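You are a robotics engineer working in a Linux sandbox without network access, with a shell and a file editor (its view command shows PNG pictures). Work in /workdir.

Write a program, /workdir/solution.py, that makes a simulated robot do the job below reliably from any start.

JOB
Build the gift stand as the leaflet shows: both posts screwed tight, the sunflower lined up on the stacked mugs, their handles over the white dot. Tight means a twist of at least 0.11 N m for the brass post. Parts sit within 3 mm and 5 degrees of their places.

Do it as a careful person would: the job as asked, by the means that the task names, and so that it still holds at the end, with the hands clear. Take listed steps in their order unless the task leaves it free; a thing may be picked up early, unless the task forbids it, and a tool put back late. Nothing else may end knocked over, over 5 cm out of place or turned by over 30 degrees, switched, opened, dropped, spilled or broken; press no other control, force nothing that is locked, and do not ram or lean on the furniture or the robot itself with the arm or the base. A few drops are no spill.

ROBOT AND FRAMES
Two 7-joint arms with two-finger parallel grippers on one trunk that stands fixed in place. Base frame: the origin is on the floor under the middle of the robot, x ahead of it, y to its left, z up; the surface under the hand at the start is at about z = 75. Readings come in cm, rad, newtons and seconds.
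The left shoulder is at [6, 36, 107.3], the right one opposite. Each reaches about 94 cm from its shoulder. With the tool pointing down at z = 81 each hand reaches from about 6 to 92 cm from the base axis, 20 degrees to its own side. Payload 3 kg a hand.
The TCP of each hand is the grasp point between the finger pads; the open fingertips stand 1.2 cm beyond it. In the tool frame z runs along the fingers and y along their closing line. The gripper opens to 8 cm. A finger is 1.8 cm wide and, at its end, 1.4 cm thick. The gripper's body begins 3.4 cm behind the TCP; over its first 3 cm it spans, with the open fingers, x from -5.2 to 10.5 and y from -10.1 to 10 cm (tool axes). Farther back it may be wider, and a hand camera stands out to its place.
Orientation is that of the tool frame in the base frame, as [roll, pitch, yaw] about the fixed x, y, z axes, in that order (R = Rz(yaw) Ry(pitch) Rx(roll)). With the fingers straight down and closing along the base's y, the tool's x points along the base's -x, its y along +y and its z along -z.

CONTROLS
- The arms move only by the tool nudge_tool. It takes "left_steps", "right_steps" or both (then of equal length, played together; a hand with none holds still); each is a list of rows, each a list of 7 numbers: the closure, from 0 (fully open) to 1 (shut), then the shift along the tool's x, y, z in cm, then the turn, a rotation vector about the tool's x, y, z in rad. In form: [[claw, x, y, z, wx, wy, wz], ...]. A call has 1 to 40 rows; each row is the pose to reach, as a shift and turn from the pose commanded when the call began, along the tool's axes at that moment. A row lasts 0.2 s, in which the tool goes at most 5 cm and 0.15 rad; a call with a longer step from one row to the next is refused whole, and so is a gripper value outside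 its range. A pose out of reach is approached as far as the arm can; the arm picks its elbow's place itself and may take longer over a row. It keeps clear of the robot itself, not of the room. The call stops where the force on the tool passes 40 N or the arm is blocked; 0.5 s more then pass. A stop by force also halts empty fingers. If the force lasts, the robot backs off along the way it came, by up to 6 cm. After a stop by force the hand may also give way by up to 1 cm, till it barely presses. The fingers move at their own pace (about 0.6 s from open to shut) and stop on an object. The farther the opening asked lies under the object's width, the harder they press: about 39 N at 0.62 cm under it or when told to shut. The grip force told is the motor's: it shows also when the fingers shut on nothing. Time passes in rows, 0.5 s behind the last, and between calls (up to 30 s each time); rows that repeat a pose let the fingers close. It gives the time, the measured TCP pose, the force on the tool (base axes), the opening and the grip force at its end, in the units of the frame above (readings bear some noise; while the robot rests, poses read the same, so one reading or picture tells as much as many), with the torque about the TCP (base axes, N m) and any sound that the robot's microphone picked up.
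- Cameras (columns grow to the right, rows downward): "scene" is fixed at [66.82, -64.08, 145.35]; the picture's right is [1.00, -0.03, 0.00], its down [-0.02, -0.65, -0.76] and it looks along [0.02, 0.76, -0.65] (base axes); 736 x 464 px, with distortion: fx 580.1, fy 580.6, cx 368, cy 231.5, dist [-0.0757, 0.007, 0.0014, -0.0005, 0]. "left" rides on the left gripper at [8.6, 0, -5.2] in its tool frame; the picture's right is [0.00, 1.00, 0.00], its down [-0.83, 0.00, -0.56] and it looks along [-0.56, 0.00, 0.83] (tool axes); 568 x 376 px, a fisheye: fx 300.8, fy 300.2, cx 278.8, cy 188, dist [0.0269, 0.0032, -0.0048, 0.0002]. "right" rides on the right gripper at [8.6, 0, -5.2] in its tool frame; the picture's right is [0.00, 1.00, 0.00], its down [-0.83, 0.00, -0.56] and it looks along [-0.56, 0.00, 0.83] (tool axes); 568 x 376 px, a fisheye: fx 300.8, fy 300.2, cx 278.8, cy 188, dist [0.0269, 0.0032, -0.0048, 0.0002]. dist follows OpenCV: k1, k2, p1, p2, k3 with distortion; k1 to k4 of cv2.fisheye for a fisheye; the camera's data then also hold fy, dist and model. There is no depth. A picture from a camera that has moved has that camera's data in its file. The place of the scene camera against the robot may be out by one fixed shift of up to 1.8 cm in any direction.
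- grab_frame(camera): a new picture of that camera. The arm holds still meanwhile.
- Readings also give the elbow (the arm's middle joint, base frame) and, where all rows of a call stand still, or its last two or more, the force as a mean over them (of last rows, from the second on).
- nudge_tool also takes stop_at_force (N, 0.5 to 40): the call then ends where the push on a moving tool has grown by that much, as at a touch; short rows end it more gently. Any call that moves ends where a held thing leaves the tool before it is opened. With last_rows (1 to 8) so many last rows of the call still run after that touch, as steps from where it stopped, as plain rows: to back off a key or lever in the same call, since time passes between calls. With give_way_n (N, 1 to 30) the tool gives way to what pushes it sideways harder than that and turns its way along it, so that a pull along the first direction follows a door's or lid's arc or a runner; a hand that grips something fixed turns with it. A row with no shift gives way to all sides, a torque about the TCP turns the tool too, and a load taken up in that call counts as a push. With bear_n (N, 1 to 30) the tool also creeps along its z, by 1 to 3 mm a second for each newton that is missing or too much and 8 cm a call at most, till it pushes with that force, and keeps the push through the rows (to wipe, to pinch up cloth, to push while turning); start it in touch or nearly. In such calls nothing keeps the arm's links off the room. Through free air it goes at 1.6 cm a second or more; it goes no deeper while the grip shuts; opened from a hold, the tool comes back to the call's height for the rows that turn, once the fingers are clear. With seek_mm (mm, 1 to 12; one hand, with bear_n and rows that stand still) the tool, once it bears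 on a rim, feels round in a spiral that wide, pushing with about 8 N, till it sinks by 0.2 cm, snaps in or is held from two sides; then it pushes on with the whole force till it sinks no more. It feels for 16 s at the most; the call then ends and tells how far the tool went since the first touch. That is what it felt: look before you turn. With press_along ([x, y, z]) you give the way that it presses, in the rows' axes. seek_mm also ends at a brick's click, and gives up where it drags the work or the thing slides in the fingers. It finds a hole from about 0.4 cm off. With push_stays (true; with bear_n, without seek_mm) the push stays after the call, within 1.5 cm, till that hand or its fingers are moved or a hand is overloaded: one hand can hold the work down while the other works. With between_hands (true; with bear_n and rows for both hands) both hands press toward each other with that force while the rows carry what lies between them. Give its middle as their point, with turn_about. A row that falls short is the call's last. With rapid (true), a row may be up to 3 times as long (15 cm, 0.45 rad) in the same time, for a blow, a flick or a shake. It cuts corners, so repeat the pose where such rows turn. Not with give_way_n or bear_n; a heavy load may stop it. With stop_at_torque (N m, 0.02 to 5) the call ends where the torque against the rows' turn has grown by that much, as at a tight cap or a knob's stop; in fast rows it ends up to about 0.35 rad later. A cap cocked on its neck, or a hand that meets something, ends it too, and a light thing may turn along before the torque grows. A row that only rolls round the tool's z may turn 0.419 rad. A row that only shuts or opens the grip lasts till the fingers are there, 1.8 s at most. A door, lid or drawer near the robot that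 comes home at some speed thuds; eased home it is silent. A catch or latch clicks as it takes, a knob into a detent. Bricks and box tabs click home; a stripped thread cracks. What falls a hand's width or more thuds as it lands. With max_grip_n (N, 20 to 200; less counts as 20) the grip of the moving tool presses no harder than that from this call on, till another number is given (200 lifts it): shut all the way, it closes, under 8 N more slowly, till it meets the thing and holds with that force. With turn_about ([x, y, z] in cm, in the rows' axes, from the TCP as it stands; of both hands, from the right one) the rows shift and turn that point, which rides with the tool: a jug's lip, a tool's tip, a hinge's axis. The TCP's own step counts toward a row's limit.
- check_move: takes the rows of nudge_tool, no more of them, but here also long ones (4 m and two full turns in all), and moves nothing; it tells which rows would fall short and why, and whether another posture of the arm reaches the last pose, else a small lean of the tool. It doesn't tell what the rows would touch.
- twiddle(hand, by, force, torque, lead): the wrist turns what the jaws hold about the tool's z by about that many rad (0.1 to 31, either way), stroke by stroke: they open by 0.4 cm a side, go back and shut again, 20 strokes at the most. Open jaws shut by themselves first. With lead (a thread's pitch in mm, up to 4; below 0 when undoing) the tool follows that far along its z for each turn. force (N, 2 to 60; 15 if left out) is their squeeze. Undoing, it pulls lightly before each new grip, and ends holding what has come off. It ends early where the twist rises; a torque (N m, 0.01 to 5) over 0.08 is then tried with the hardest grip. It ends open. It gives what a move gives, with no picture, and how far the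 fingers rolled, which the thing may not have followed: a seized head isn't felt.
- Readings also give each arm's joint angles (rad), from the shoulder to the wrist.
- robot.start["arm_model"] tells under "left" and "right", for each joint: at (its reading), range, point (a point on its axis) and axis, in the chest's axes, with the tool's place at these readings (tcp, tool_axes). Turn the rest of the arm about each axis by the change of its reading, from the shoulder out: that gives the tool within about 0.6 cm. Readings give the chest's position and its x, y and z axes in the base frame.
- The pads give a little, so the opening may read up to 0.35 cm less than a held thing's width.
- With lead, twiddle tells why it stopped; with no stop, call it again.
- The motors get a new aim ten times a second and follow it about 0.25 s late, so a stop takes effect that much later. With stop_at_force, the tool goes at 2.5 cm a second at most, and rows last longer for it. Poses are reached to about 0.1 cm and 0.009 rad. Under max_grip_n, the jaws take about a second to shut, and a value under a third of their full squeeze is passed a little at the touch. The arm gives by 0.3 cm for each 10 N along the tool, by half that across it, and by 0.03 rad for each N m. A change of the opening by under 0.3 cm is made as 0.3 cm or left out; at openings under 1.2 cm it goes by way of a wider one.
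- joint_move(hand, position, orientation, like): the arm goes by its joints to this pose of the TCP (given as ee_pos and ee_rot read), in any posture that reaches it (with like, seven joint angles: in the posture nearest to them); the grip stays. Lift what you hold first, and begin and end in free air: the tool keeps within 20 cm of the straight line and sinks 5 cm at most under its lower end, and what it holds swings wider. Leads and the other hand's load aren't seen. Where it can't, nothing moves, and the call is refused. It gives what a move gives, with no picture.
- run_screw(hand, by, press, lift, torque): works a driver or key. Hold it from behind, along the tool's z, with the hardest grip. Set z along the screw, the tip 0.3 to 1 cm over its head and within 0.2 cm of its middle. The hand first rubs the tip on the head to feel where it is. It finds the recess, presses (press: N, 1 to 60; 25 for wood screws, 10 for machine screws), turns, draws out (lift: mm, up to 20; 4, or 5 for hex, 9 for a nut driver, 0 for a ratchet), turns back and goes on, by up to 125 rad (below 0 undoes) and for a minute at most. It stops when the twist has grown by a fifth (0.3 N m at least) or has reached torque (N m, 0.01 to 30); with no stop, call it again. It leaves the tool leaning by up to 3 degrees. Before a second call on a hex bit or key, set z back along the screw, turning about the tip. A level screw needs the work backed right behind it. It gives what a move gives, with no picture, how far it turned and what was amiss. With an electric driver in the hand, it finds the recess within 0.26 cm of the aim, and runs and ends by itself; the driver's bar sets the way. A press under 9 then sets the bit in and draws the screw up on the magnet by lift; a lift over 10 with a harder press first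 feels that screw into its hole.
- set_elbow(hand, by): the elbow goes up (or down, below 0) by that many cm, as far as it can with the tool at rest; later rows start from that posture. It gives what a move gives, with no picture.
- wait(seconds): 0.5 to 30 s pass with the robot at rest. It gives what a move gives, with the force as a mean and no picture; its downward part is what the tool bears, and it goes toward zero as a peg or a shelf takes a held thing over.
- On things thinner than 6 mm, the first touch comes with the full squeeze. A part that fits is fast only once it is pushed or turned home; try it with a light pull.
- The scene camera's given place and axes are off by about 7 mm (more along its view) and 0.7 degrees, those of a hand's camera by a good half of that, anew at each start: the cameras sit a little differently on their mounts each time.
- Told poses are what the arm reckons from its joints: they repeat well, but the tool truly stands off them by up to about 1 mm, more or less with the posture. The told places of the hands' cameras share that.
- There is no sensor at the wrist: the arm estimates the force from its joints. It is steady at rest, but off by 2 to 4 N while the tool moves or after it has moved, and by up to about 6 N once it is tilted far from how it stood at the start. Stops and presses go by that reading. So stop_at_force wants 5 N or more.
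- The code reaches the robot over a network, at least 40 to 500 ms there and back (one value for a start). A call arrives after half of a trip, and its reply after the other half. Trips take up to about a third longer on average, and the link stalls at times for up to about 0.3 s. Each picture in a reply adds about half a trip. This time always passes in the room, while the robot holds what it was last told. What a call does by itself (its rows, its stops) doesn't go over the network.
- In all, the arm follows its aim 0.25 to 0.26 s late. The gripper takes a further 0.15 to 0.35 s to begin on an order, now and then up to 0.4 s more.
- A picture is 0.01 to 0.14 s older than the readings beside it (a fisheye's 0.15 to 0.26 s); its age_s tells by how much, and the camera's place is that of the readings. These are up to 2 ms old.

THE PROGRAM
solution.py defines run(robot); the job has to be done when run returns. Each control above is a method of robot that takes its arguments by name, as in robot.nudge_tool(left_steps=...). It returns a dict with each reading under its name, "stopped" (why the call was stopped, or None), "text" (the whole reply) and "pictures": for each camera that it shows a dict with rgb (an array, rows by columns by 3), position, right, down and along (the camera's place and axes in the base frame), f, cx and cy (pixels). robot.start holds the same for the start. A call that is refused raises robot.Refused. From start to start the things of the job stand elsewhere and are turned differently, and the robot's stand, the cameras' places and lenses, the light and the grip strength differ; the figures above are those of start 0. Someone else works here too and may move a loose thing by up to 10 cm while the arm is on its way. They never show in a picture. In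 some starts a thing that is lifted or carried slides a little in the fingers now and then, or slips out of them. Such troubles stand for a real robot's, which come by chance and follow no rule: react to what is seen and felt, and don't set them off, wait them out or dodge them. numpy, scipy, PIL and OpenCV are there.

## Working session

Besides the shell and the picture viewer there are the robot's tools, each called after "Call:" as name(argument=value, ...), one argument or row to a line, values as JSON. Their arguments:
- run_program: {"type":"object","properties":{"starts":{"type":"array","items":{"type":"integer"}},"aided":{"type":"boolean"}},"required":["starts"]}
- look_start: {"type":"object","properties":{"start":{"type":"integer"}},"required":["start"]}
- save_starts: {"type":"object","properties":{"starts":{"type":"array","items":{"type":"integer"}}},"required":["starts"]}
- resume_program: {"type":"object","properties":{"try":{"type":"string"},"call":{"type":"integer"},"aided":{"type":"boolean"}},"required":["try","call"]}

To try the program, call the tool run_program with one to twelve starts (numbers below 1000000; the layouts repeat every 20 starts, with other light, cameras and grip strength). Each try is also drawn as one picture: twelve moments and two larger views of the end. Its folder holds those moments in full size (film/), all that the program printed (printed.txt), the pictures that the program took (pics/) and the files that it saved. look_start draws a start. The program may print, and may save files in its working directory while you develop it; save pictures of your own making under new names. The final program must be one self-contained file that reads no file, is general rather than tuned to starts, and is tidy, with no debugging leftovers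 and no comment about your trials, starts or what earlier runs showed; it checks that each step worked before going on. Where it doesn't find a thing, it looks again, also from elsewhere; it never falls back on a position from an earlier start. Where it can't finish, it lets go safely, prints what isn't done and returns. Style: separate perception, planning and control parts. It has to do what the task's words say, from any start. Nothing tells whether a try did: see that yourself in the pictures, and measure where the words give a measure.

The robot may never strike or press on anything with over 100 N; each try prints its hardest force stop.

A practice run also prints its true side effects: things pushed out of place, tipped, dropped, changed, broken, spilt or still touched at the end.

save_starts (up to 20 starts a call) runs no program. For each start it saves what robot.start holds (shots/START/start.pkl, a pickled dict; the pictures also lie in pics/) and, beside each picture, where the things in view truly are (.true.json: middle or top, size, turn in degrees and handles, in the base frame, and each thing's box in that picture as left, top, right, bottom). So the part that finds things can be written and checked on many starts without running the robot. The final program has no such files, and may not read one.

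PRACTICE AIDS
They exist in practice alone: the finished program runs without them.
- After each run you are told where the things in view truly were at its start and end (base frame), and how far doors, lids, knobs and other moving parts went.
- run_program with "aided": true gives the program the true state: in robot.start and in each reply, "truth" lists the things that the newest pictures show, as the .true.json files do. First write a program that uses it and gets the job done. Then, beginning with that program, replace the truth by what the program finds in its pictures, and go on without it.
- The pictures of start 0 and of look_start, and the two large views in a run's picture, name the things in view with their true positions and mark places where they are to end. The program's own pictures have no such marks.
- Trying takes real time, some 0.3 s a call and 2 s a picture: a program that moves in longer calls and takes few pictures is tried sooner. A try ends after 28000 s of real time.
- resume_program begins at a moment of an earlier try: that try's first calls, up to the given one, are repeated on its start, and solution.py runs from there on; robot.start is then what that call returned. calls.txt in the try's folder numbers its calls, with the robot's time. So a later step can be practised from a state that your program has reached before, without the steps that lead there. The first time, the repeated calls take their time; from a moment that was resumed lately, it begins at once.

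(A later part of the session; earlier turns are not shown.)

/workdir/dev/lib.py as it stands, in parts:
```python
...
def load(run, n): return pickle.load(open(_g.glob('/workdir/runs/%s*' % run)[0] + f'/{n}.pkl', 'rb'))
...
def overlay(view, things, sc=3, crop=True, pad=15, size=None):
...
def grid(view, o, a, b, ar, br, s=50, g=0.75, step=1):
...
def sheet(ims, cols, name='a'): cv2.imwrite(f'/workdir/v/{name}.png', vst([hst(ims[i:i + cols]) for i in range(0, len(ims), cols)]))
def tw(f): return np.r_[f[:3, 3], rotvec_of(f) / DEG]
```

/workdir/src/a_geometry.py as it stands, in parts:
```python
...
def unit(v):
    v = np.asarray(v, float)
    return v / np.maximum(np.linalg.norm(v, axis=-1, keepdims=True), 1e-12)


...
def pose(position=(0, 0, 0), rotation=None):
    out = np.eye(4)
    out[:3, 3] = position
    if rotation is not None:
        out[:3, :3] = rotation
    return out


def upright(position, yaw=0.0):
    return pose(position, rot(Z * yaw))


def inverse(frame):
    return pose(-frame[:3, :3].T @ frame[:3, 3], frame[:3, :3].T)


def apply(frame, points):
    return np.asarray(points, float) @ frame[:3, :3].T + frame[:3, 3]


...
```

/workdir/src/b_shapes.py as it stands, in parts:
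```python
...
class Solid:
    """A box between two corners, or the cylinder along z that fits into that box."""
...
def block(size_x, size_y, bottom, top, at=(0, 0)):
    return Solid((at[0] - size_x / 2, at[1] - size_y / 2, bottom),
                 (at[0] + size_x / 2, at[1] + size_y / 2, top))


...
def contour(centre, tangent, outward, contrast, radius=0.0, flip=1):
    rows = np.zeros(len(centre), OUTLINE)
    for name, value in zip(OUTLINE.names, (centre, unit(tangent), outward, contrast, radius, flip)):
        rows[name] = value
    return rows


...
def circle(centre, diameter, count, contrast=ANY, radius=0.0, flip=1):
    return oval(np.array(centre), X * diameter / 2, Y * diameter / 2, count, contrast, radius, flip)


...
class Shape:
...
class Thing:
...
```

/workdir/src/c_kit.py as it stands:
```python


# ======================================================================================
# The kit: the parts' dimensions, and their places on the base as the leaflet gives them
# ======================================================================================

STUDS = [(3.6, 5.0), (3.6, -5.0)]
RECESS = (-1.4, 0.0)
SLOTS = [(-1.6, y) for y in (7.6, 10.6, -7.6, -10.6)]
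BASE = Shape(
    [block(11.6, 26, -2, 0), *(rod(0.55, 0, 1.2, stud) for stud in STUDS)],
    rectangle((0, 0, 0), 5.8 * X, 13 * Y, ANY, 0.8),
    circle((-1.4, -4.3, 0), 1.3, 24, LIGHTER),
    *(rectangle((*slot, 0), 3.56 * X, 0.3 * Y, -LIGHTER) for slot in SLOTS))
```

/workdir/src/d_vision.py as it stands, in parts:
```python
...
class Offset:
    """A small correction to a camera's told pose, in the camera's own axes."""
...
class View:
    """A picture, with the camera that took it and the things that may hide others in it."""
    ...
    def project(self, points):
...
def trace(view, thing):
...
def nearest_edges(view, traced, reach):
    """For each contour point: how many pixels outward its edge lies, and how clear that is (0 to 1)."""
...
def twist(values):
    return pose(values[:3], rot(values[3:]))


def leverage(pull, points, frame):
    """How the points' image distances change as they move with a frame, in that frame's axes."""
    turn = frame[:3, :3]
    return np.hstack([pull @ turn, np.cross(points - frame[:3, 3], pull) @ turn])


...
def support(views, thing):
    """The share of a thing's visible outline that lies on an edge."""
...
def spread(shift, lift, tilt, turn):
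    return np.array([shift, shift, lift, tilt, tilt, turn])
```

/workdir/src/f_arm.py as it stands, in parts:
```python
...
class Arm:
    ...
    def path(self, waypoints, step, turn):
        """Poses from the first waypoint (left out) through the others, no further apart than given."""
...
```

View /workdir/v/a.png

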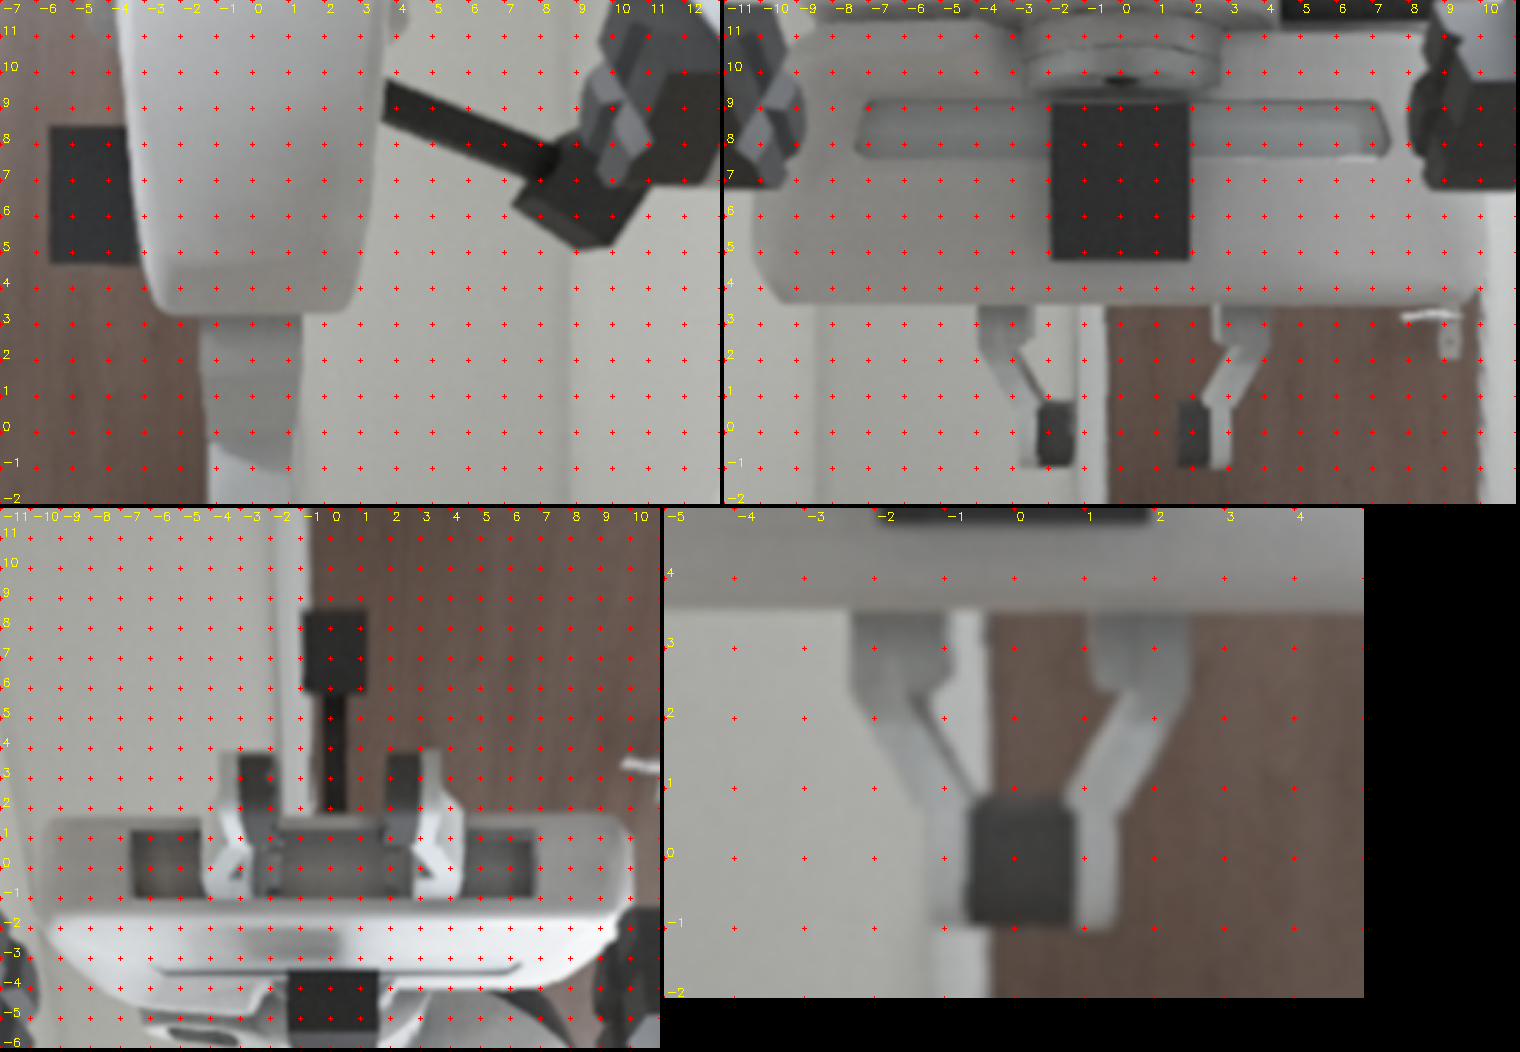

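```bash
cd /workdir && sed -i 's/circle((-1.4, -4.3, 0), 1.3, 24, LIGHTER)/circle((-1.4, -4.3, 0.03), 1.2, 24, LIGHTER)/' src/c_kit.py && cat > dev/data.py <<'EOF'
from lib import *
import os
RUNS={'006':0,'013':0,'014_start1/':5,'014_start7/':10,'014_start10/':0,'014_start15/':0,'014_start16/':0,'014_start19/':0}
def rdir(r): return _g.glob('/workdir/runs/%s*'%r.rstrip('/') if not r.endswith('/') else '/workdir/runs/'+r)[0]
import glob as _g
def raw(r):
    return {os.path.basename(f)[:-4]:pickle.load(open(f,'rb')) for f in sorted(_g.glob(rdir(r)+'/[lr]*.pkl'))}
def calibrated(r,verbose=False):
    D=raw(r); M={'l':Offset(),'r':Offset()}
    V={n:View(d,M[n[0]]) for n,d in D.items()}
    base=Thing('base',BASE,upright((81.9,3.5+RUNS[r],77)))
    use=[n for n in V if len(trace(V[n],base).points)>150 and n not in ('l9','l10','l11','l14') and not (r=='006' and n in('r0','r1'))]
    fit([(V[n],base) for n in use],{M['l']:spread(.4,.8,.01,.01),M['r']:spread(.4,.8,.01,.01)},(14,14,12,10,8,6,5,4,3))
    use=[n for n in use if support([V[n]],base)>0.4]
    sp={M['l']:spread(.4,.8,.01,.01),M['r']:spread(.4,.8,.01,.01),base:spread(1,1,.001,.05)}
    sp.update({V[n].offset:spread(.06,.06,.001,.001) for n in use})
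    fit([(V[n],base) for n in use],sp)
    if verbose:
        print(r,'base',tw(base.frame),'L',tw(M['l'].frame),'R',tw(M['r'].frame),[(n,round(float(support([V[n]],base)),1)) for n in use if support([V[n]],base)<.8],len(use))
    truth={}
    for d in D.values():
        for t in d['truth'] or []: truth[(t['name'],tuple(np.round(t['centre'])))]=t
    return V,base,list(truth.values()),use
if __name__=='__main__':
    for r in RUNS: calibrated(r,True)
EOF
./py dev/data.py; cat > /tmp/t.py <<'EOF'
from data import *
V,base,truth,use=calibrated('006')
ims=[grid(V['l11'],(78.93,27.14,75),-Y,Z,(-5,5),(-1,7),50), grid(V['l8'],(78.93,27.14,80),-Y,X,(-4,4),(-5,4),50),
 grid(V['r0'],(74.8,-17,75),X,Z,(-12,3),(-1,12),40), grid(V['r2'],(81.8,-17,75),X,Z,(-3,3),(15,22),60),
 grid(V['r4'],(63.2,-4,82.4),-Y,X,(-7,7),(-5,5),50),grid(V['l12'],(63.2,1.15,75),-X,Z,(-5,5),(-1,8),50),grid(V['l7'],(71.5,3.5,77.4),-Y,X,(-13,0),(-2,4),50)]
sheet(ims,4)
EOF
./py /tmp/t.py
```

```text
006 base [81.85  3.51 77.2   0.02  0.04  0.02] L [-0.44 -0.01 -0.26 -0.24 -0.1   0.18] R [-0.03 -0.23  1.32 -0.34 -0.05 -0.42] [] 10
013 base [81.87  3.57 77.19  0.02 -0.   -0.01] L [-0.42 -0.02 -0.31 -0.23 -0.11  0.19] R [-0.04 -0.13  1.35 -0.12 -0.08 -0.32] [] 10
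014_start1/ base [81.85  8.52 77.17  0.02  0.01 -0.08] L [-0.01  0.3   0.49  0.26  0.09 -0.15] R [ 0.33 -0.35  0.49  0.1  -0.11  0.14] [('l0', 0.8)] 10
014_start7/ base [81.96 13.48 77.01 -0.05 -0.    0.09] L [ 0.19 -0.04  0.4   0.25 -0.22 -0.07] R [-0.08  0.12 -0.25  0.01 -0.08 -0.24] [] 10
014_start10/ base [81.97  3.42 77.08 -0.   -0.01 -0.04] L [ 0.02 -0.26  0.16  0.23  0.26  0.41] R [ 0.16 -0.19  0.31  0.18 -0.06  0.26] [] 10
014_start15/ base [81.77  3.46 77.34 -0.04  0.02  0.23] L [-0.15  0.4  -0.64 -0.66  0.12  0.08] R [-0.47  0.15  0.31 -0.1   0.34 -0.33] [('l0', 0.7)] 9
014_start16/ base [81.82  3.52 77.03 -0.03  0.02  0.11] L [ 0.06  0.06  0.04 -0.03  0.11 -0.49] R [-0.19 -0.05 -0.33 -0.04  0.13  0.38] [] 10
014_start19/ base [81.87  3.5  77.19 -0.01  0.01  0.05] L [ 0.44  0.15 -0.67  0.09  0.02 -0.25] R [ 0.23  0.31 -0.06 -0.28  0.12  0.06] [] 10
```

View /workdir/v/a.png

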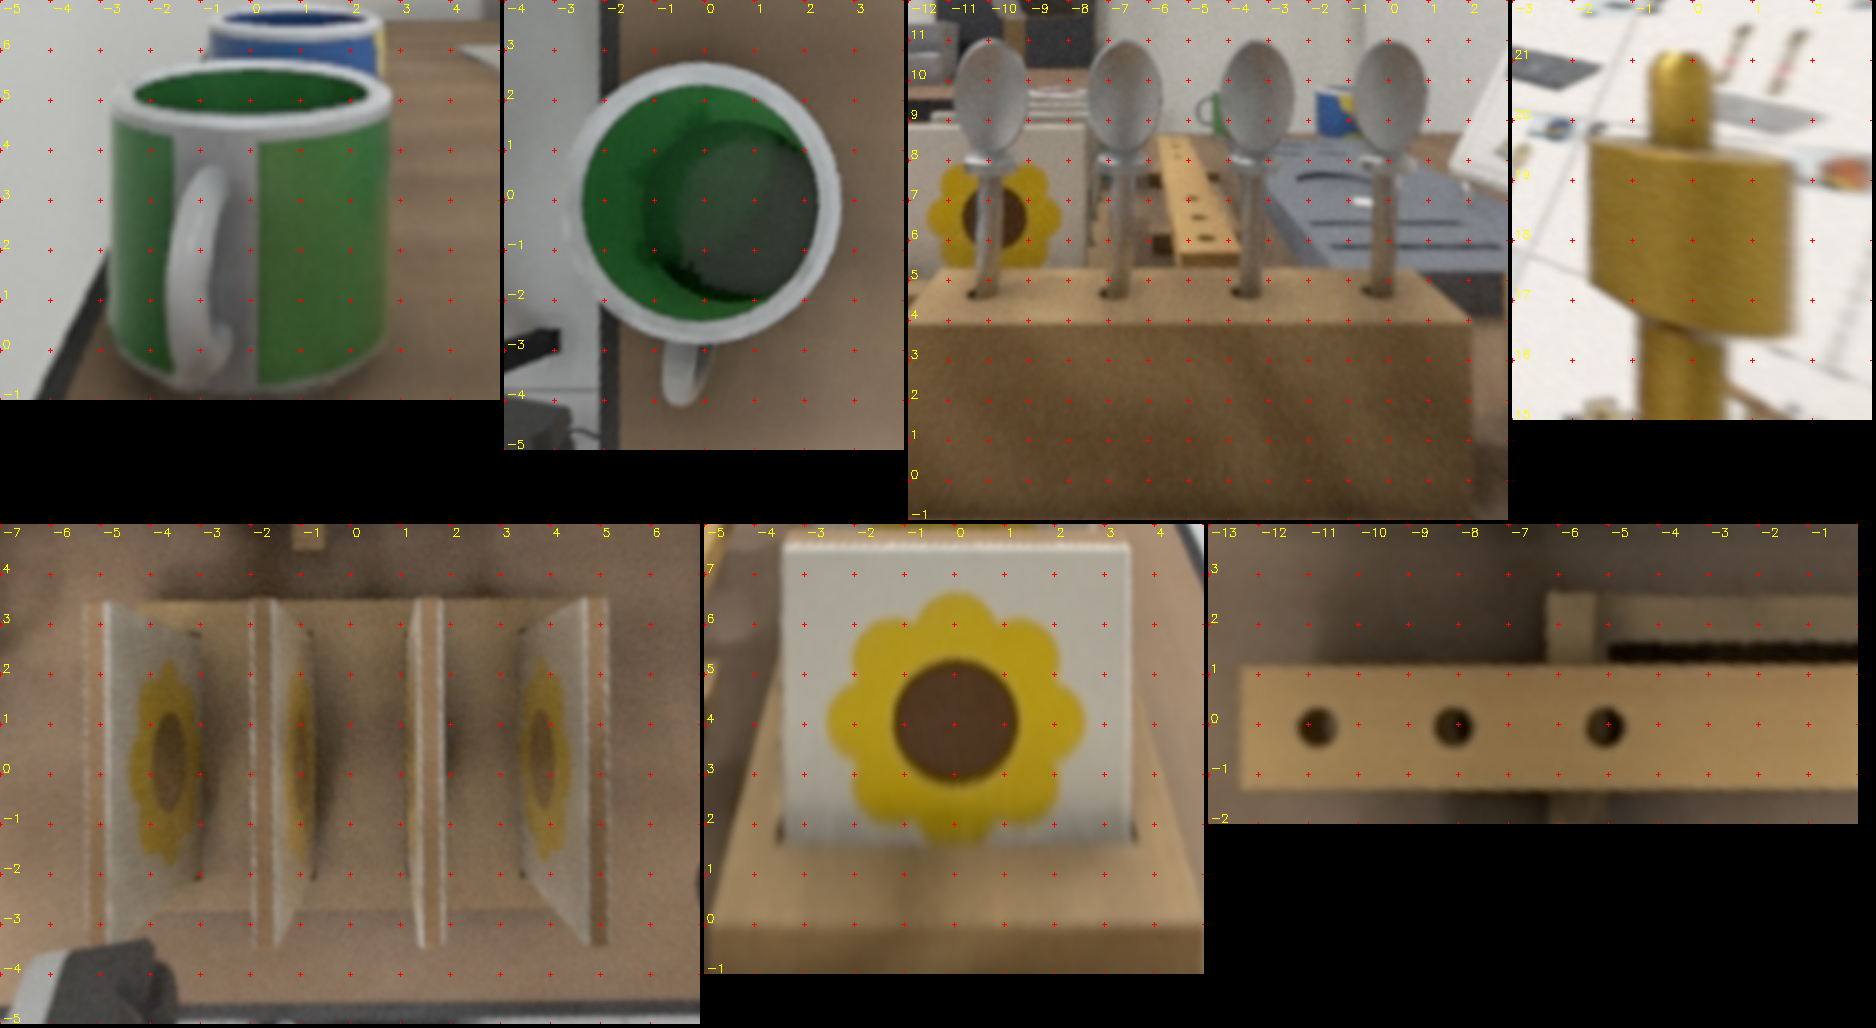

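```bash
cd /workdir && cat > dev/pfit.py <<'EOF'
from data import *
def pfit(pairs, spreads, build, params, lens=None, reaches=(3,2,2,2,2), sig=0.2):
    """joint fit of poses, shape params (dict) and optional lens groups {key:[views]}"""
    things={t for _,t in pairs if getattr(t,'par',True)}
    starts = {item: item.frame.copy() for item in spreads}
    slots = {item: slice(6 * i, 6 * i + 6) for i, item in enumerate(spreads)}
    n0=6*len(spreads); keys=list(params); lens=lens or {}; n1=n0+len(keys)
    st=np.r_[1 / np.maximum(np.concatenate(list(spreads.values())), 1e-5) ** 2,[1/sig**2]*len(keys),[1/3**2]*(3*len(lens))]
    values=np.zeros(len(st)); p0=dict(params); l0={v:list(v.lens) for vs in lens.values() for v in vs}
    for reach in reaches:
        shape=build(**params); alts=[build(**{**params,k:params[k]+0.003}).outline for k in keys]
        for t in things: t.shape=shape
        N,b=np.diag(st),-st*values; ms=[]
        for view,thing in pairs:
            tr=trace(view,thing)
            if not len(tr.points): continue
            m,c=nearest_edges(view,tr,reach)
            moved=view.project(tr.points[:,None]+0.01*np.eye(3))-tr.pixels[:,None]; pull=np.einsum('ijk,ik->ij',moved,tr.normals)/0.01
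            rows=np.zeros((len(m),len(st)))
            for item,frame,sign in ((thing,thing.frame,1),(view.mount,view.frame,-1),(view.offset,view.frame,-1)):
                if item in slots: rows[:,slots[item]]=sign*leverage(pull,tr.points,frame)
            if thing in things:
                o=shape.outline[tr.rows]
                for j,a in enumerate(alts):
                    a=a[tr.rows]; rows[:,n0+j]=(np.sum(pull*((a['centre']-o['centre'])@thing.frame[:3,:3].T),1)+np.linalg.norm(pull,axis=1)*(a['radius']-o['radius']))/0.003
            for j,vs in enumerate(lens.values()):
                if view in vs:
                    rows[:,n1+3*j]=np.sum((tr.pixels-view.lens[3:5])*tr.normals,1)/300; rows[:,n1+3*j+1:n1+3*j+3]=tr.normals
            w=c/(1+(m/(0.15*reach**1.7))**2); N+=rows.T@(rows*w[:,None]); b+=rows.T@(w*m); ms+=list(m[c>.5])
        values+=np.linalg.solve(N,b)
        for item,s in starts.items(): item.frame=s@twist(values[slots[item]])
        for j,k in enumerate(keys): params[k]=p0[k]+values[n0+j]
        for j,vs in enumerate(lens.values()):
            for v in vs: d=values[n1+3*j:n1+3*j+3]; v.lens=[l0[v][0],l0[v][1]+d[0],l0[v][2]+d[0],l0[v][3]+d[1],l0[v][4]+d[2],l0[v][5]]
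    sd=np.sqrt(np.diag(np.linalg.inv(N)))
    print(' '.join('%s=%.3f(%.3f)'%(k,params[k],sd[n0+j]) for j,k in enumerate(keys)),'| mad px %.3f'%np.median(np.abs(ms)))
    if lens: print({k:values[n1+3*j:n1+3*j+3].round(1).tolist() for j,k in enumerate(lens)})
    return params
EOF
cat > /tmp/t.py <<'EOF'
from pfit import *
def build(hx,hy,dx,dy,dz,dd,sx,s1,s2,sl,sw):
    def R(c,a,b,con,n1,n2):
        c=np.array(c,float); out=[]
        for o,r,n in ((a,b,n2),(-a,b,n2),(b,a,n1),(-b,a,n1)):
            t=np.linspace(-1,1,n)[:,None]*(np.linalg.norm(r)-0.2)*unit(r); out.append(contour(c+o+t,r,unit(o),con))
        return np.concatenate(out)
    return Shape([block(11.6,26,-2,0)],R((0,0,0),hx*X,hy*Y,ANY,15,32),circle((dx,dy,dz),dd,24,LIGHTER),*(R((sx,y,0),sl*X,sw*Y,-LIGHTER,18,2) for y in (s1,s2,-s1,-s2)))
for uselens in (0,1):
    pairs=[];sp={};lens={};B=[]
    for r in RUNS:
        V,base,truth,use=calibrated(r); B.append(base)
        pairs+=[(V[n],base) for n in use]; sp[base]=spread(1,1,.001,.05)
        for n in use:
            V[n].offset.frame=pose(); sp[V[n].offset]=spread(.05,.05,.001,.001); sp[V[n].mount]=spread(1,1,.02,.02); lens.setdefault(r[-3:]+n[0],[]).append(V[n])
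    pfit(pairs,sp,build,dict(hx=5.8,hy=13,dx=-1.4,dy=-4.3,dz=0.03,dd=1.2,sx=-1.6,s1=7.6,s2=10.6,sl=3.56,sw=.3),lens if uselens else None)
    print(np.array([tw(b.frame) for b in B]).T[[0,1,2,5]])
EOF
./py /tmp/t.py
```

```text
hx=5.789(0.004) hy=12.977(0.008) dx=-1.384(0.006) dy=-4.295(0.005) dz=0.042(0.008) dd=1.207(0.006) sx=-1.600(0.005) s1=7.589(0.005) s2=10.584(0.006) sl=3.553(0.005) sw=0.297(0.001) | mad px 0.116
[[81.84 81.86 81.84 81.96 81.95 81.74 81.8  81.85]
 [ 3.51  3.57  8.52 13.48  3.42  3.45  3.52  3.5 ]
 [77.21 77.18 77.16 76.98 77.06 77.35 77.   77.18]
 [ 0.01 -0.01 -0.08  0.08 -0.06  0.22  0.1   0.04]]
hx=5.789(0.004) hy=12.976(0.008) dx=-1.384(0.006) dy=-4.295(0.006) dz=0.042(0.008) dd=1.206(0.006) sx=-1.600(0.005) s1=7.588(0.005) s2=10.584(0.006) sl=3.553(0.005) sw=0.297(0.001) | mad px 0.116
{'006l': [-0.0, -0.6, -0.1], '006r': [-0.6, 0.2, -0.4], '013l': [-0.8, -0.2, -0.6], '013r': [0.8, 0.3, -0.3], 't1/l': [0.8, -1.3, -0.2], 't1/r': [0.3, 0.2, 0.4], 't7/l': [0.7, -0.2, 0.3], 't7/r': [-0.1, -0.2, -0.3], '10/l': [0.5, 0.3, 0.2], '10/r': [0.7, -0.6, 0.8], '15/l': [0.2, 0.0, 0.3], '15/r': [-0.0, -0.2, 0.6], '16/l': [-0.0, -0.5, -0.9], '16/r': [0.2, -0.1, -0.0], '19/l': [0.4, 0.4, -0.5], '19/r': [-0.1, 0.0, -0.3]}
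[[81.85 81.86 81.85 81.96 81.96 81.74 81.81 81.86]
 [ 3.51  3.58  8.52 13.48  3.41  3.45  3.52  3.5 ]
 [77.19 77.2  77.15 76.97 77.05 77.35 77.   77.17]
 [ 0.05 -0.01 -0.09  0.09 -0.08  0.22  0.09  0.04]]
```

```bash
cd /workdir && sed -i 's/circle((-1.4, -4.3, 0.03)/circle((-1.4, -4.3, 0.04)/' src/c_kit.py && cat > /tmp/t.py <<'EOF'
from pfit import *
for r in ('013','014_start15/','014_start7/'):
    V,base,truth,use=calibrated(r)
    true=upright((81.9,3.5+RUNS[r],77))
    print(r)
    for n in use:
        v=V[n]; b=base.at(base.frame.copy()); v.offset.frame=pose(); fit([(v,b)],{b:spread(3,3,.1,.1)},(3,2,2,2))
        print(' ',n,tw(inverse(true)@b.frame),len(trace(v,b).points),'%.2f'%support([v],b),'d=%.0f'%np.linalg.norm(v.eye-b.position))
EOF
./py /tmp/t.py
```

```text
013
  l0 [-0.02  0.04  0.13  0.05 -0.13  0.06] 276 1.00 d=54
  l1 [-0.05  0.04  0.24  0.08  0.02  0.03] 276 1.00 d=36
  l2 [-0.01  0.08  0.22  0.11  0.04 -0.02] 276 1.00 d=36
  l3 [-0.04  0.06  0.23  0.18 -0.02  0.02] 276 1.00 d=38
  l4 [-0.02  0.06  0.17  0.11  0.02  0.04] 251 1.00 d=37
  r0 [-0.15  0.01  0.32 -0.12  0.08 -0.11] 276 0.98 d=58
  r1 [-0.04  0.1   0.2  -0.08  0.05 -0.07] 276 0.99 d=43
  r2 [-0.03  0.06  0.21  0.02 -0.2  -0.09] 276 0.97 d=46
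  r3 [-0.02  0.1   0.18  0.06 -0.33 -0.01] 276 1.00 d=37
  r4 [-0.03  0.1   0.18  0.06  0.   -0.06] 253 1.00 d=36
014_start15/
  l0 [-0.17 -0.07  0.33 -0.06 -0.15  0.35] 276 0.75 d=53
  l2 [-0.1  -0.06  0.32 -0.09  0.09  0.3 ] 276 1.00 d=36
  l4 [-0.12 -0.03  0.31 -0.22  0.3   0.25] 247 1.00 d=38
  r0 [-0.2  -0.03  0.37 -0.13  0.03  0.07] 276 0.98 d=49
  r1 [-0.15  0.01  0.34 -0.12  0.09  0.23] 276 0.98 d=44
  r2 [-0.1  -0.01  0.38 -0.03 -0.01  0.19] 276 0.91 d=46
  r3 [-0.13 -0.01  0.31 -0.13 -0.02  0.27] 276 1.00 d=37
  r4 [-0.12  0.    0.36 -0.16  0.14  0.25] 255 1.00 d=37
014_start7/
  l0 [ 0.05  0.01 -0.   -0.18 -0.41  0.06] 276 0.95 d=58
  l1 [ 0.06  0.01  0.01 -0.05  0.14  0.07] 276 0.99 d=36
  l2 [ 0.02 -0.02  0.   -0.02  0.01  0.07] 276 1.00 d=35
  l3 [ 0.05 -0.03  0.03 -0.07  0.11  0.06] 276 1.00 d=37
  l4 [ 0.05  0.   -0.02 -0.11  0.21  0.08] 250 1.00 d=37
  r0 [-0.03 -0.06  0.08 -0.18 -0.13 -0.07] 276 0.94 d=53
  r1 [ 0.05 -0.08  0.08 -0.27  0.09  0.01] 276 0.93 d=45
  r2 [ 0.1  -0.04  0.07 -0.13  0.07  0.09] 276 0.92 d=47
  r3 [ 0.08 -0.07  0.01 -0.27  0.11  0.07] 276 1.00 d=38
  r4 [ 0.09 -0.03  0.04 -0.19  0.12  0.07] 259 1.00 d=38
```

```bash
cd /workdir && cat > /tmp/t.py <<'EOF'
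from pfit import *
ims=[]
for r,n in (('013','l3'),('013','r4'),('014_start7/','l1')):
    V,base,truth,use=calibrated(r); v=V[n]; T=raw(r)[n]['T']
    f=Thing('f',Shape([Solid((-.88,4,-.65),(.88,4.76,1.15)),Solid((-.88,-4,-.65),(.88,-4.76,1.15))]),T)
    for sx,(x0,x1) in ((1,(370,480)),(-1,(90,200))):
        im=cv2.resize(bgr(v.image[255:345,x0:x1],0.55),None,fx=5,fy=5,interpolation=cv2.INTER_CUBIC)
        for c in itertools.product((-.88,.88),(4*sx,4.76*sx),(-.65,1.15)):
            q=(v.project(apply(T,c))-[x0,255]+.5)*5; cv2.circle(im,tuple(q.astype(int).tolist()),2,(0,255,0) if c[0]>0 else (0,0,255),-1)
        ims.append(im)
sheet([ims[i] for i in (1,3,5,0,2,4)],3)
EOF
./py /tmp/t.py
```

```text
(no output)
```

View /workdir/v/a.png

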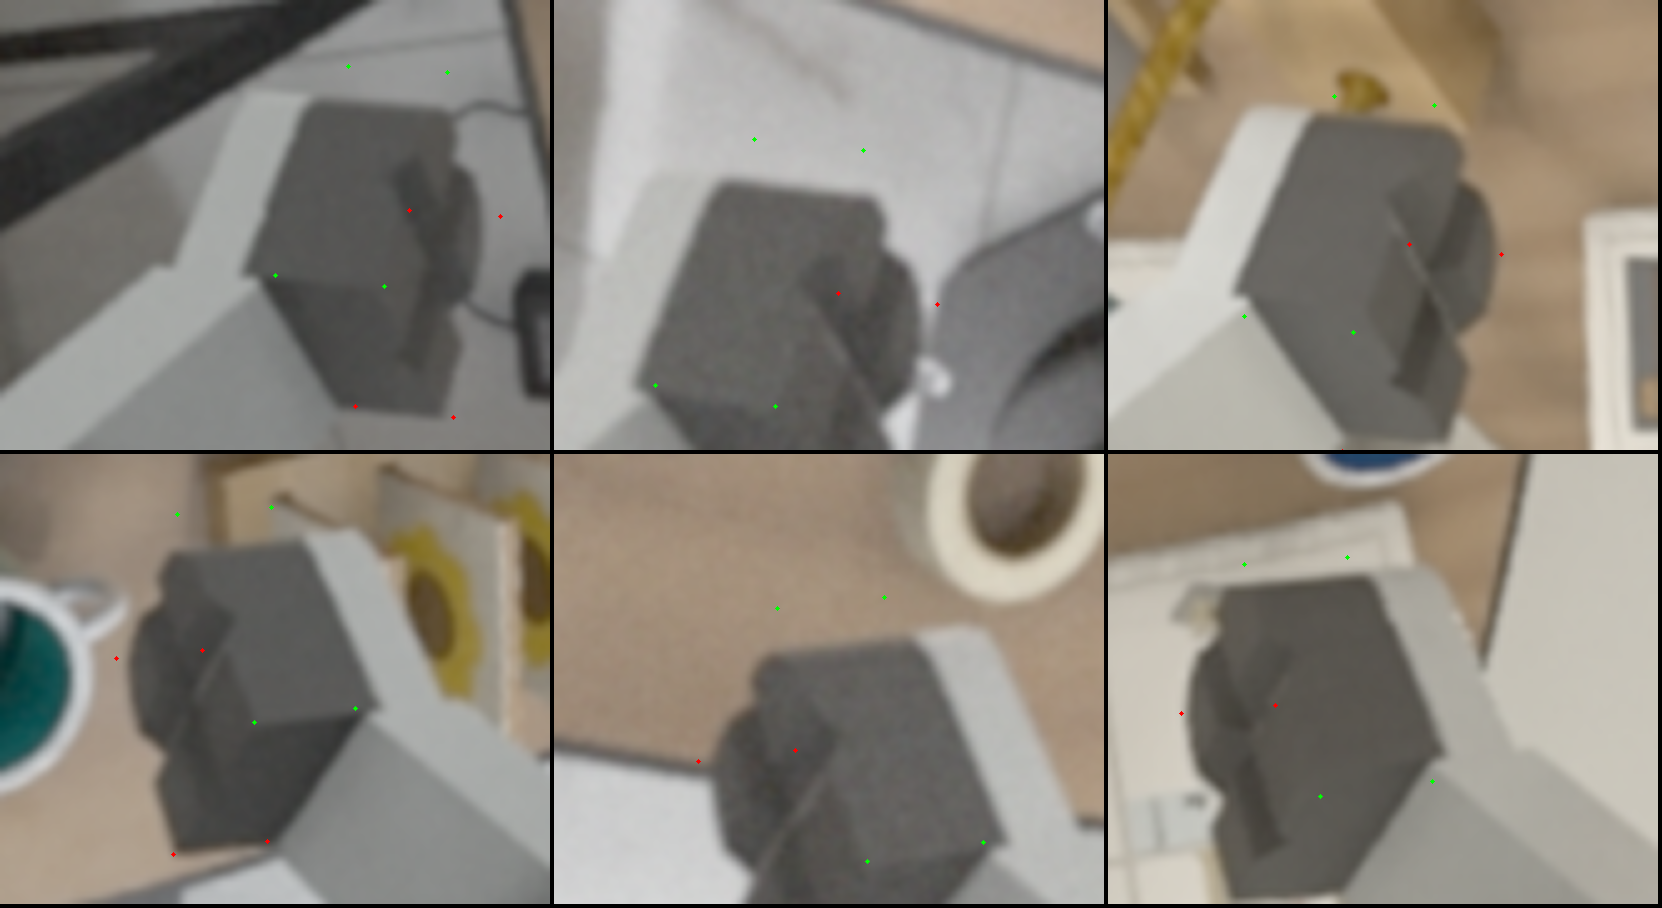

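```bash
cd /workdir && cat > /tmp/t.py <<'EOF'
from pfit import *
import copy
def build(xa,xb,y1,z0,z1):
    o=[]
    def L(a,b,out,con,n): 
        a,b=np.array(a,float),np.array(b,float); return contour(a+np.linspace(.12,.88,n)[:,None]*(b-a),b-a,out,con)
    for s in (1,-1):
        o+=[L((xa,s*y1,z0),(xa,s*y1,z1),s*Y,-LIGHTER,8),L((xa,s*y1,z0),(xb,s*y1,z0),s*Y,-LIGHTER,8),L((xa,s*4.15,z1),(xa,s*y1,z1),X+Z,ANY,5),L((xb,s*4.15,z0),(xb,s*y1,z0),-X-Z,ANY,4)]
    return Shape([block(.1,.1,-20,-19)],*o)
P=dict(xa=.85,xb=-.85,y1=4.8,z0=-.75,z1=.95)
for fixz in (1,0):
    pairs=[];sp={};B=[];Ms=[]
    for r in RUNS:
        V,base,truth,use=calibrated(r); B.append(base); base.par=False; D=raw(r)
        if fixz:
            base.frame[2,3]=77
        sp[base]=spread(1,.03 if fixz else 1,.001,.05)
        s1={base:sp[base]}
        for n in use: V[n].offset.frame=pose(); s1[V[n].offset]=spread(.05,.05,.001,.001); s1[V[n].mount]=spread(1,1,.02,.02)
        fit([(V[n],base) for n in use],s1)
        pairs+=[(V[n],base) for n in use]; sp.update(s1)
        for n in use:
            v=copy.copy(V[n]); v.offset=Offset(); pairs.append((v,Thing('p',build(**P),D[n]['T'])))
    P=pfit(pairs,sp,build,P,None,(8,6,5,4,3,2,2,2),0.3 if fixz else 0.001)
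    print(np.array([tw(b.frame) for b in B]).T[[0,1,2,5]])
pp=[p for p in pairs if p[1].name=='p']
sheet([overlay(v,[t],size=(900,250)) for v,t in pp[::13]],2)
EOF
./py /tmp/t.py
```

```text
Traceback (most recent call last):
  File "/tmp/t.py", line 23, in <module>
    v=copy.copy(V[n]); v.offset=Offset(); pairs.append((v,Thing('p',build(**P),D[n]['T'])))
                                                                               ~~~~^^^^^
KeyError: 'T'
```

View /workdir/v/a.png

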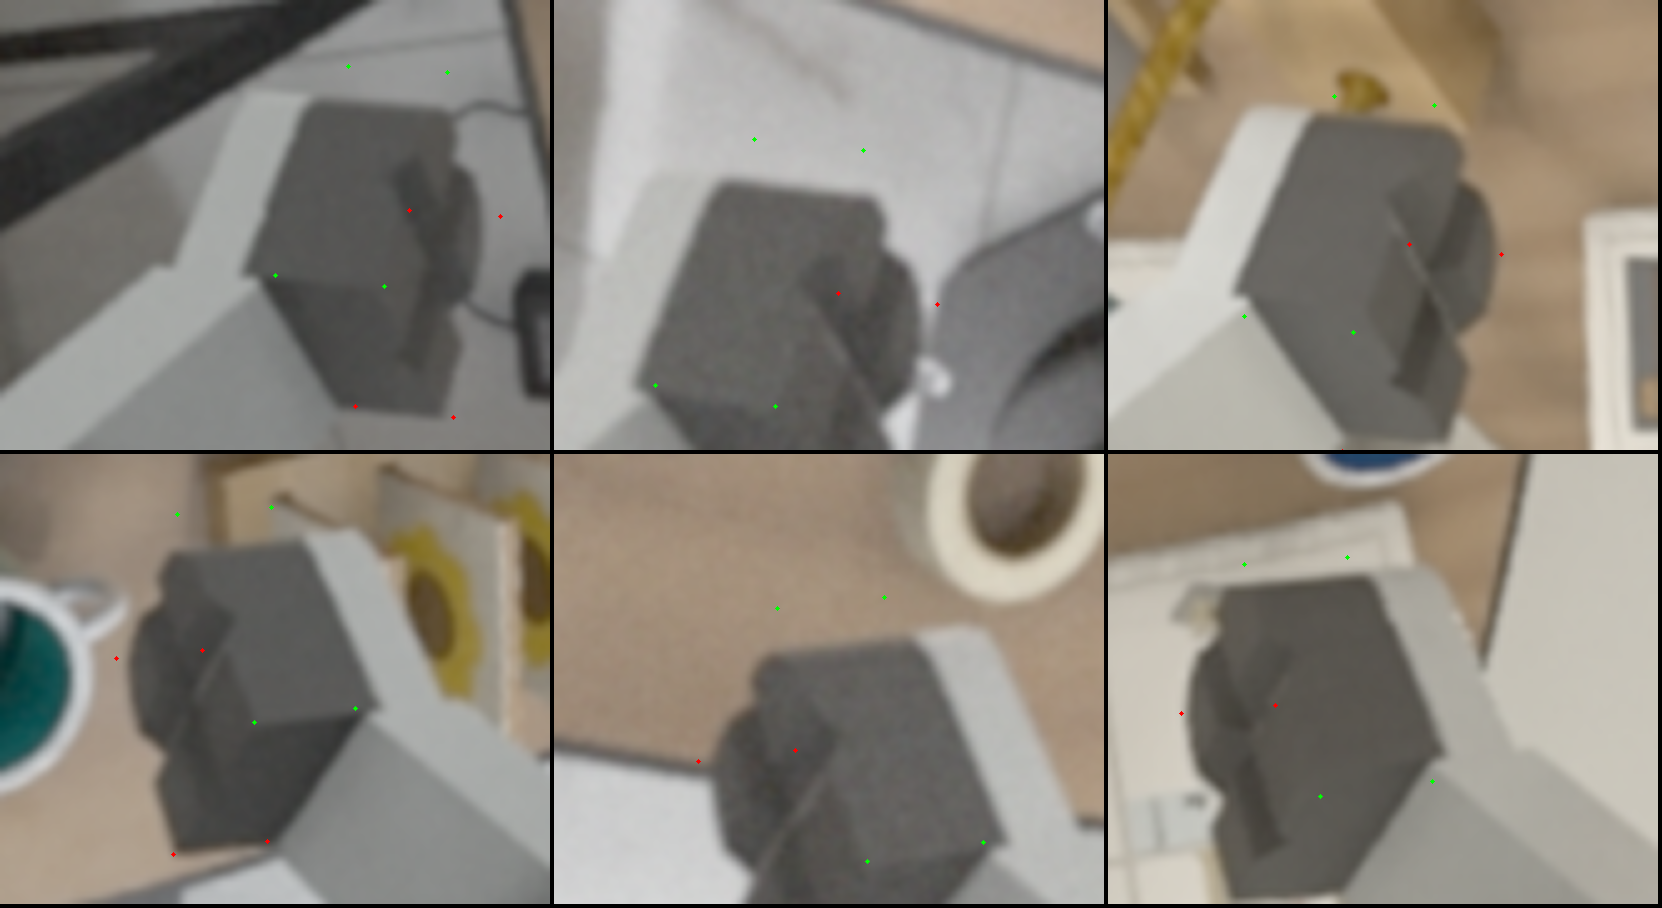

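```bash
cd /workdir && cat > /tmp/t2.py <<'EOF'
from pfit import *
D=raw('013'); np.set_printoptions(precision=4)
for n in ('l1','l3','r2'):
    v=View(D[n],Offset()); print(D[n]['position'],D[n]['right']); print((inverse(D[n]['T'])@v.told)[:3].ravel())
EOF
./py /tmp/t2.py; cat >> dev/data.py <<'EOF'
def tool_of(v):
    a=np.arctan2(.56,.83); a=0.5935
    return v.told@inverse(pose((8.6,0,-5.2),np.array([[0,1,0],[-np.cos(a),0,-np.sin(a)],[-np.sin(a),0,np.cos(a)]]).T))
EOF
sed -i "s/D\[n\]\['T'\]/D[n].get('T',tool_of(v))/" /tmp/t.py; ./py /tmp/t.py
```

```text
[ 61.9   11.51 106.05] [0.2603 0.9656 0.0034]
[ 0.0003 -0.8259 -0.5639  8.6404  1.      0.0003 -0.      0.045   0.0002 -0.5639  0.8259 -5.1767]
[ 79.9   17.48 112.08] [-0.1741 -0.9848 -0.0028]
[-0.0023 -0.8273 -0.5617  8.6297  1.     -0.0012 -0.0025 -0.0085  0.0014 -0.5617  0.8273 -5.2113]
[ 71.8  -30.48 108.1 ] [-0.985  -0.1722  0.    ]
[-0.0028 -0.8263 -0.5632  8.585   1.     -0.0014 -0.0029  0.1096  0.0016 -0.5632  0.8263 -5.2727]
xa=0.548(0.091) xb=-1.464(0.113) y1=5.136(0.058) z0=-0.298(0.055) z1=1.176(0.071) | mad px 0.146
[[81.87 81.91 81.89 81.96 81.97 81.84 81.84 81.9 ]
 [ 3.54  3.6   8.54 13.48  3.44  3.49  3.54  3.5 ]
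 [77.09 77.03 77.01 77.02 77.02 77.01 76.96 77.01]
 [ 0.11  0.07 -0.    0.05 -0.03  0.21  0.14  0.02]]
xa=0.549(0.001) xb=-1.464(0.001) y1=5.136(0.001) z0=-0.298(0.001) z1=1.176(0.001) | mad px 0.147
[[81.87 81.9  81.89 81.96 81.97 81.84 81.84 81.9 ]
 [ 3.54  3.6   8.54 13.48  3.44  3.49  3.54  3.5 ]
 [77.12 77.05 77.01 77.03 77.03 77.02 76.93 77.02]
 [ 0.1   0.08  0.    0.05 -0.02  0.21  0.15  0.02]]
```

View /workdir/v/a.png

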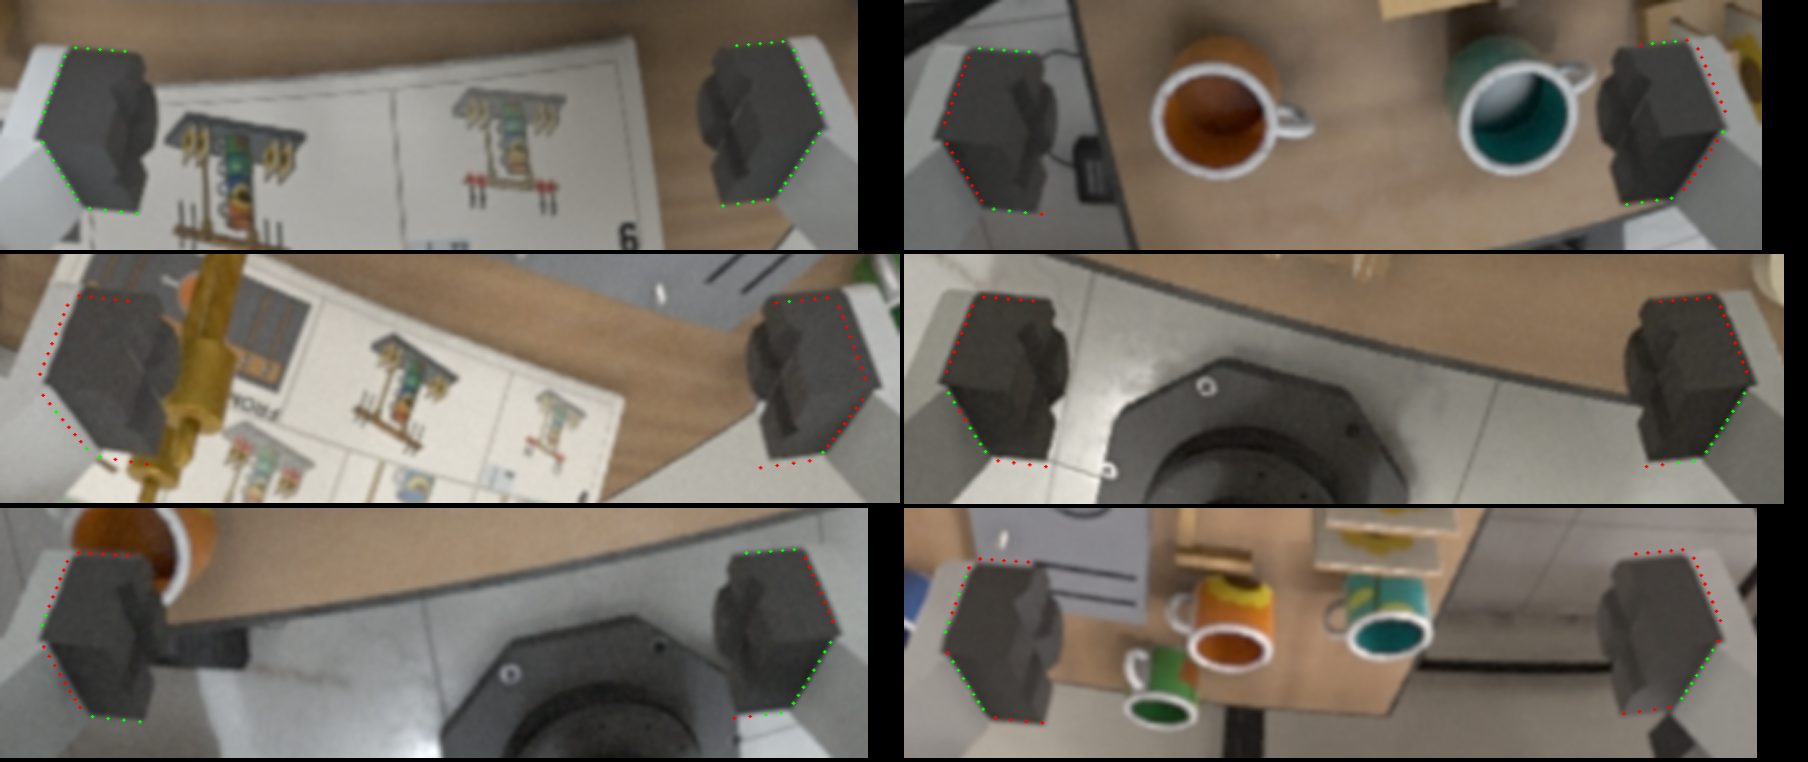

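```bash
cd /workdir && sed -i 's/a=0.5935/a=0.5970/' dev/data.py && sed -i "s/D\[n\].get('T',tool_of(v))/tool_of(v)/; s/def build(xa,xb,y1,z0,z1):/def build(y1,z0,z1,w,xa=.875,xb=-.875):/; s/P=dict(xa=.85,xb=-.85,/P=dict(w=0,/; s/L((xb,s\*4.15,z0),(xb,s\*y1,z0)/L((xb+w,s*4.15,z0),(xb+w,s*y1,z0)/" /tmp/t.py && cat >> /tmp/t.py <<'EOF'
print(np.array([support([v],t) for v,t in pp]).round(1))
for s in (0,5):
    d=pickle.load(open(f'shots/{s}/start.pkl','rb'))
    for side in ('left','right'):
        T=pose(d[side+'_ee_pos'],Rotation.from_euler('xyz',d[side+'_ee_rot']).as_matrix()); print(tw(inverse(T)@tool_of(View(d['pictures'][side],Offset()))))
EOF
./py /tmp/t.py
```

```text
w=-0.167(0.006) y1=4.903(0.007) z0=-0.499(0.016) z1=0.912(0.017) | mad px 0.128
[[81.89 81.9  81.88 81.96 81.97 81.84 81.84 81.91]
 [ 3.53  3.61  8.55 13.48  3.45  3.48  3.53  3.51]
 [77.05 77.03 77.01 77.01 77.03 77.03 76.96 77.  ]
 [ 0.12  0.14  0.03  0.05  0.04  0.21  0.11  0.07]]
w=-0.167(0.001) y1=4.904(0.001) z0=-0.500(0.001) z1=0.912(0.001) | mad px 0.129
[[81.89 81.9  81.88 81.96 81.97 81.83 81.84 81.91]
 [ 3.53  3.6   8.55 13.48  3.44  3.47  3.53  3.51]
 [77.07 77.05 77.02 77.02 77.04 77.07 76.93 77.  ]
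 [ 0.11  0.14  0.03  0.04  0.04  0.21  0.11  0.07]]
[1.  1.  1.  0.9 0.9 0.9 1.  0.9 1.  0.9 1.  1.  1.  1.  1.  0.9 0.9 0.9 1.  0.9 1.  1.  1.  1.  1.  1.  1.  1.  1.  1.  1.  1.  1.  1.  1.  0.9 1.  1.  1.  1.  1.  1.  1.  1.
 1.  0.9 1.  1.  0.9 1.  1.  1.  1.  1.  1.  1.  1.  1.  1.  1.  1.  1.  1.  1.  1.  1.  0.9 1.  1.  1.  1.  1.  1.  1.  1.  1.  1.  1. ]
[-0.    0.02 -0.01 -0.04 -0.02  0.02]
[ 0.06  0.08 -0.06 -0.13  0.03  0.03]
[ 0.04  0.02 -0.05 -0.12 -0.05 -0.08]
[ 0.08  0.09 -0.04 -0.1  -0.06 -0.09]
```

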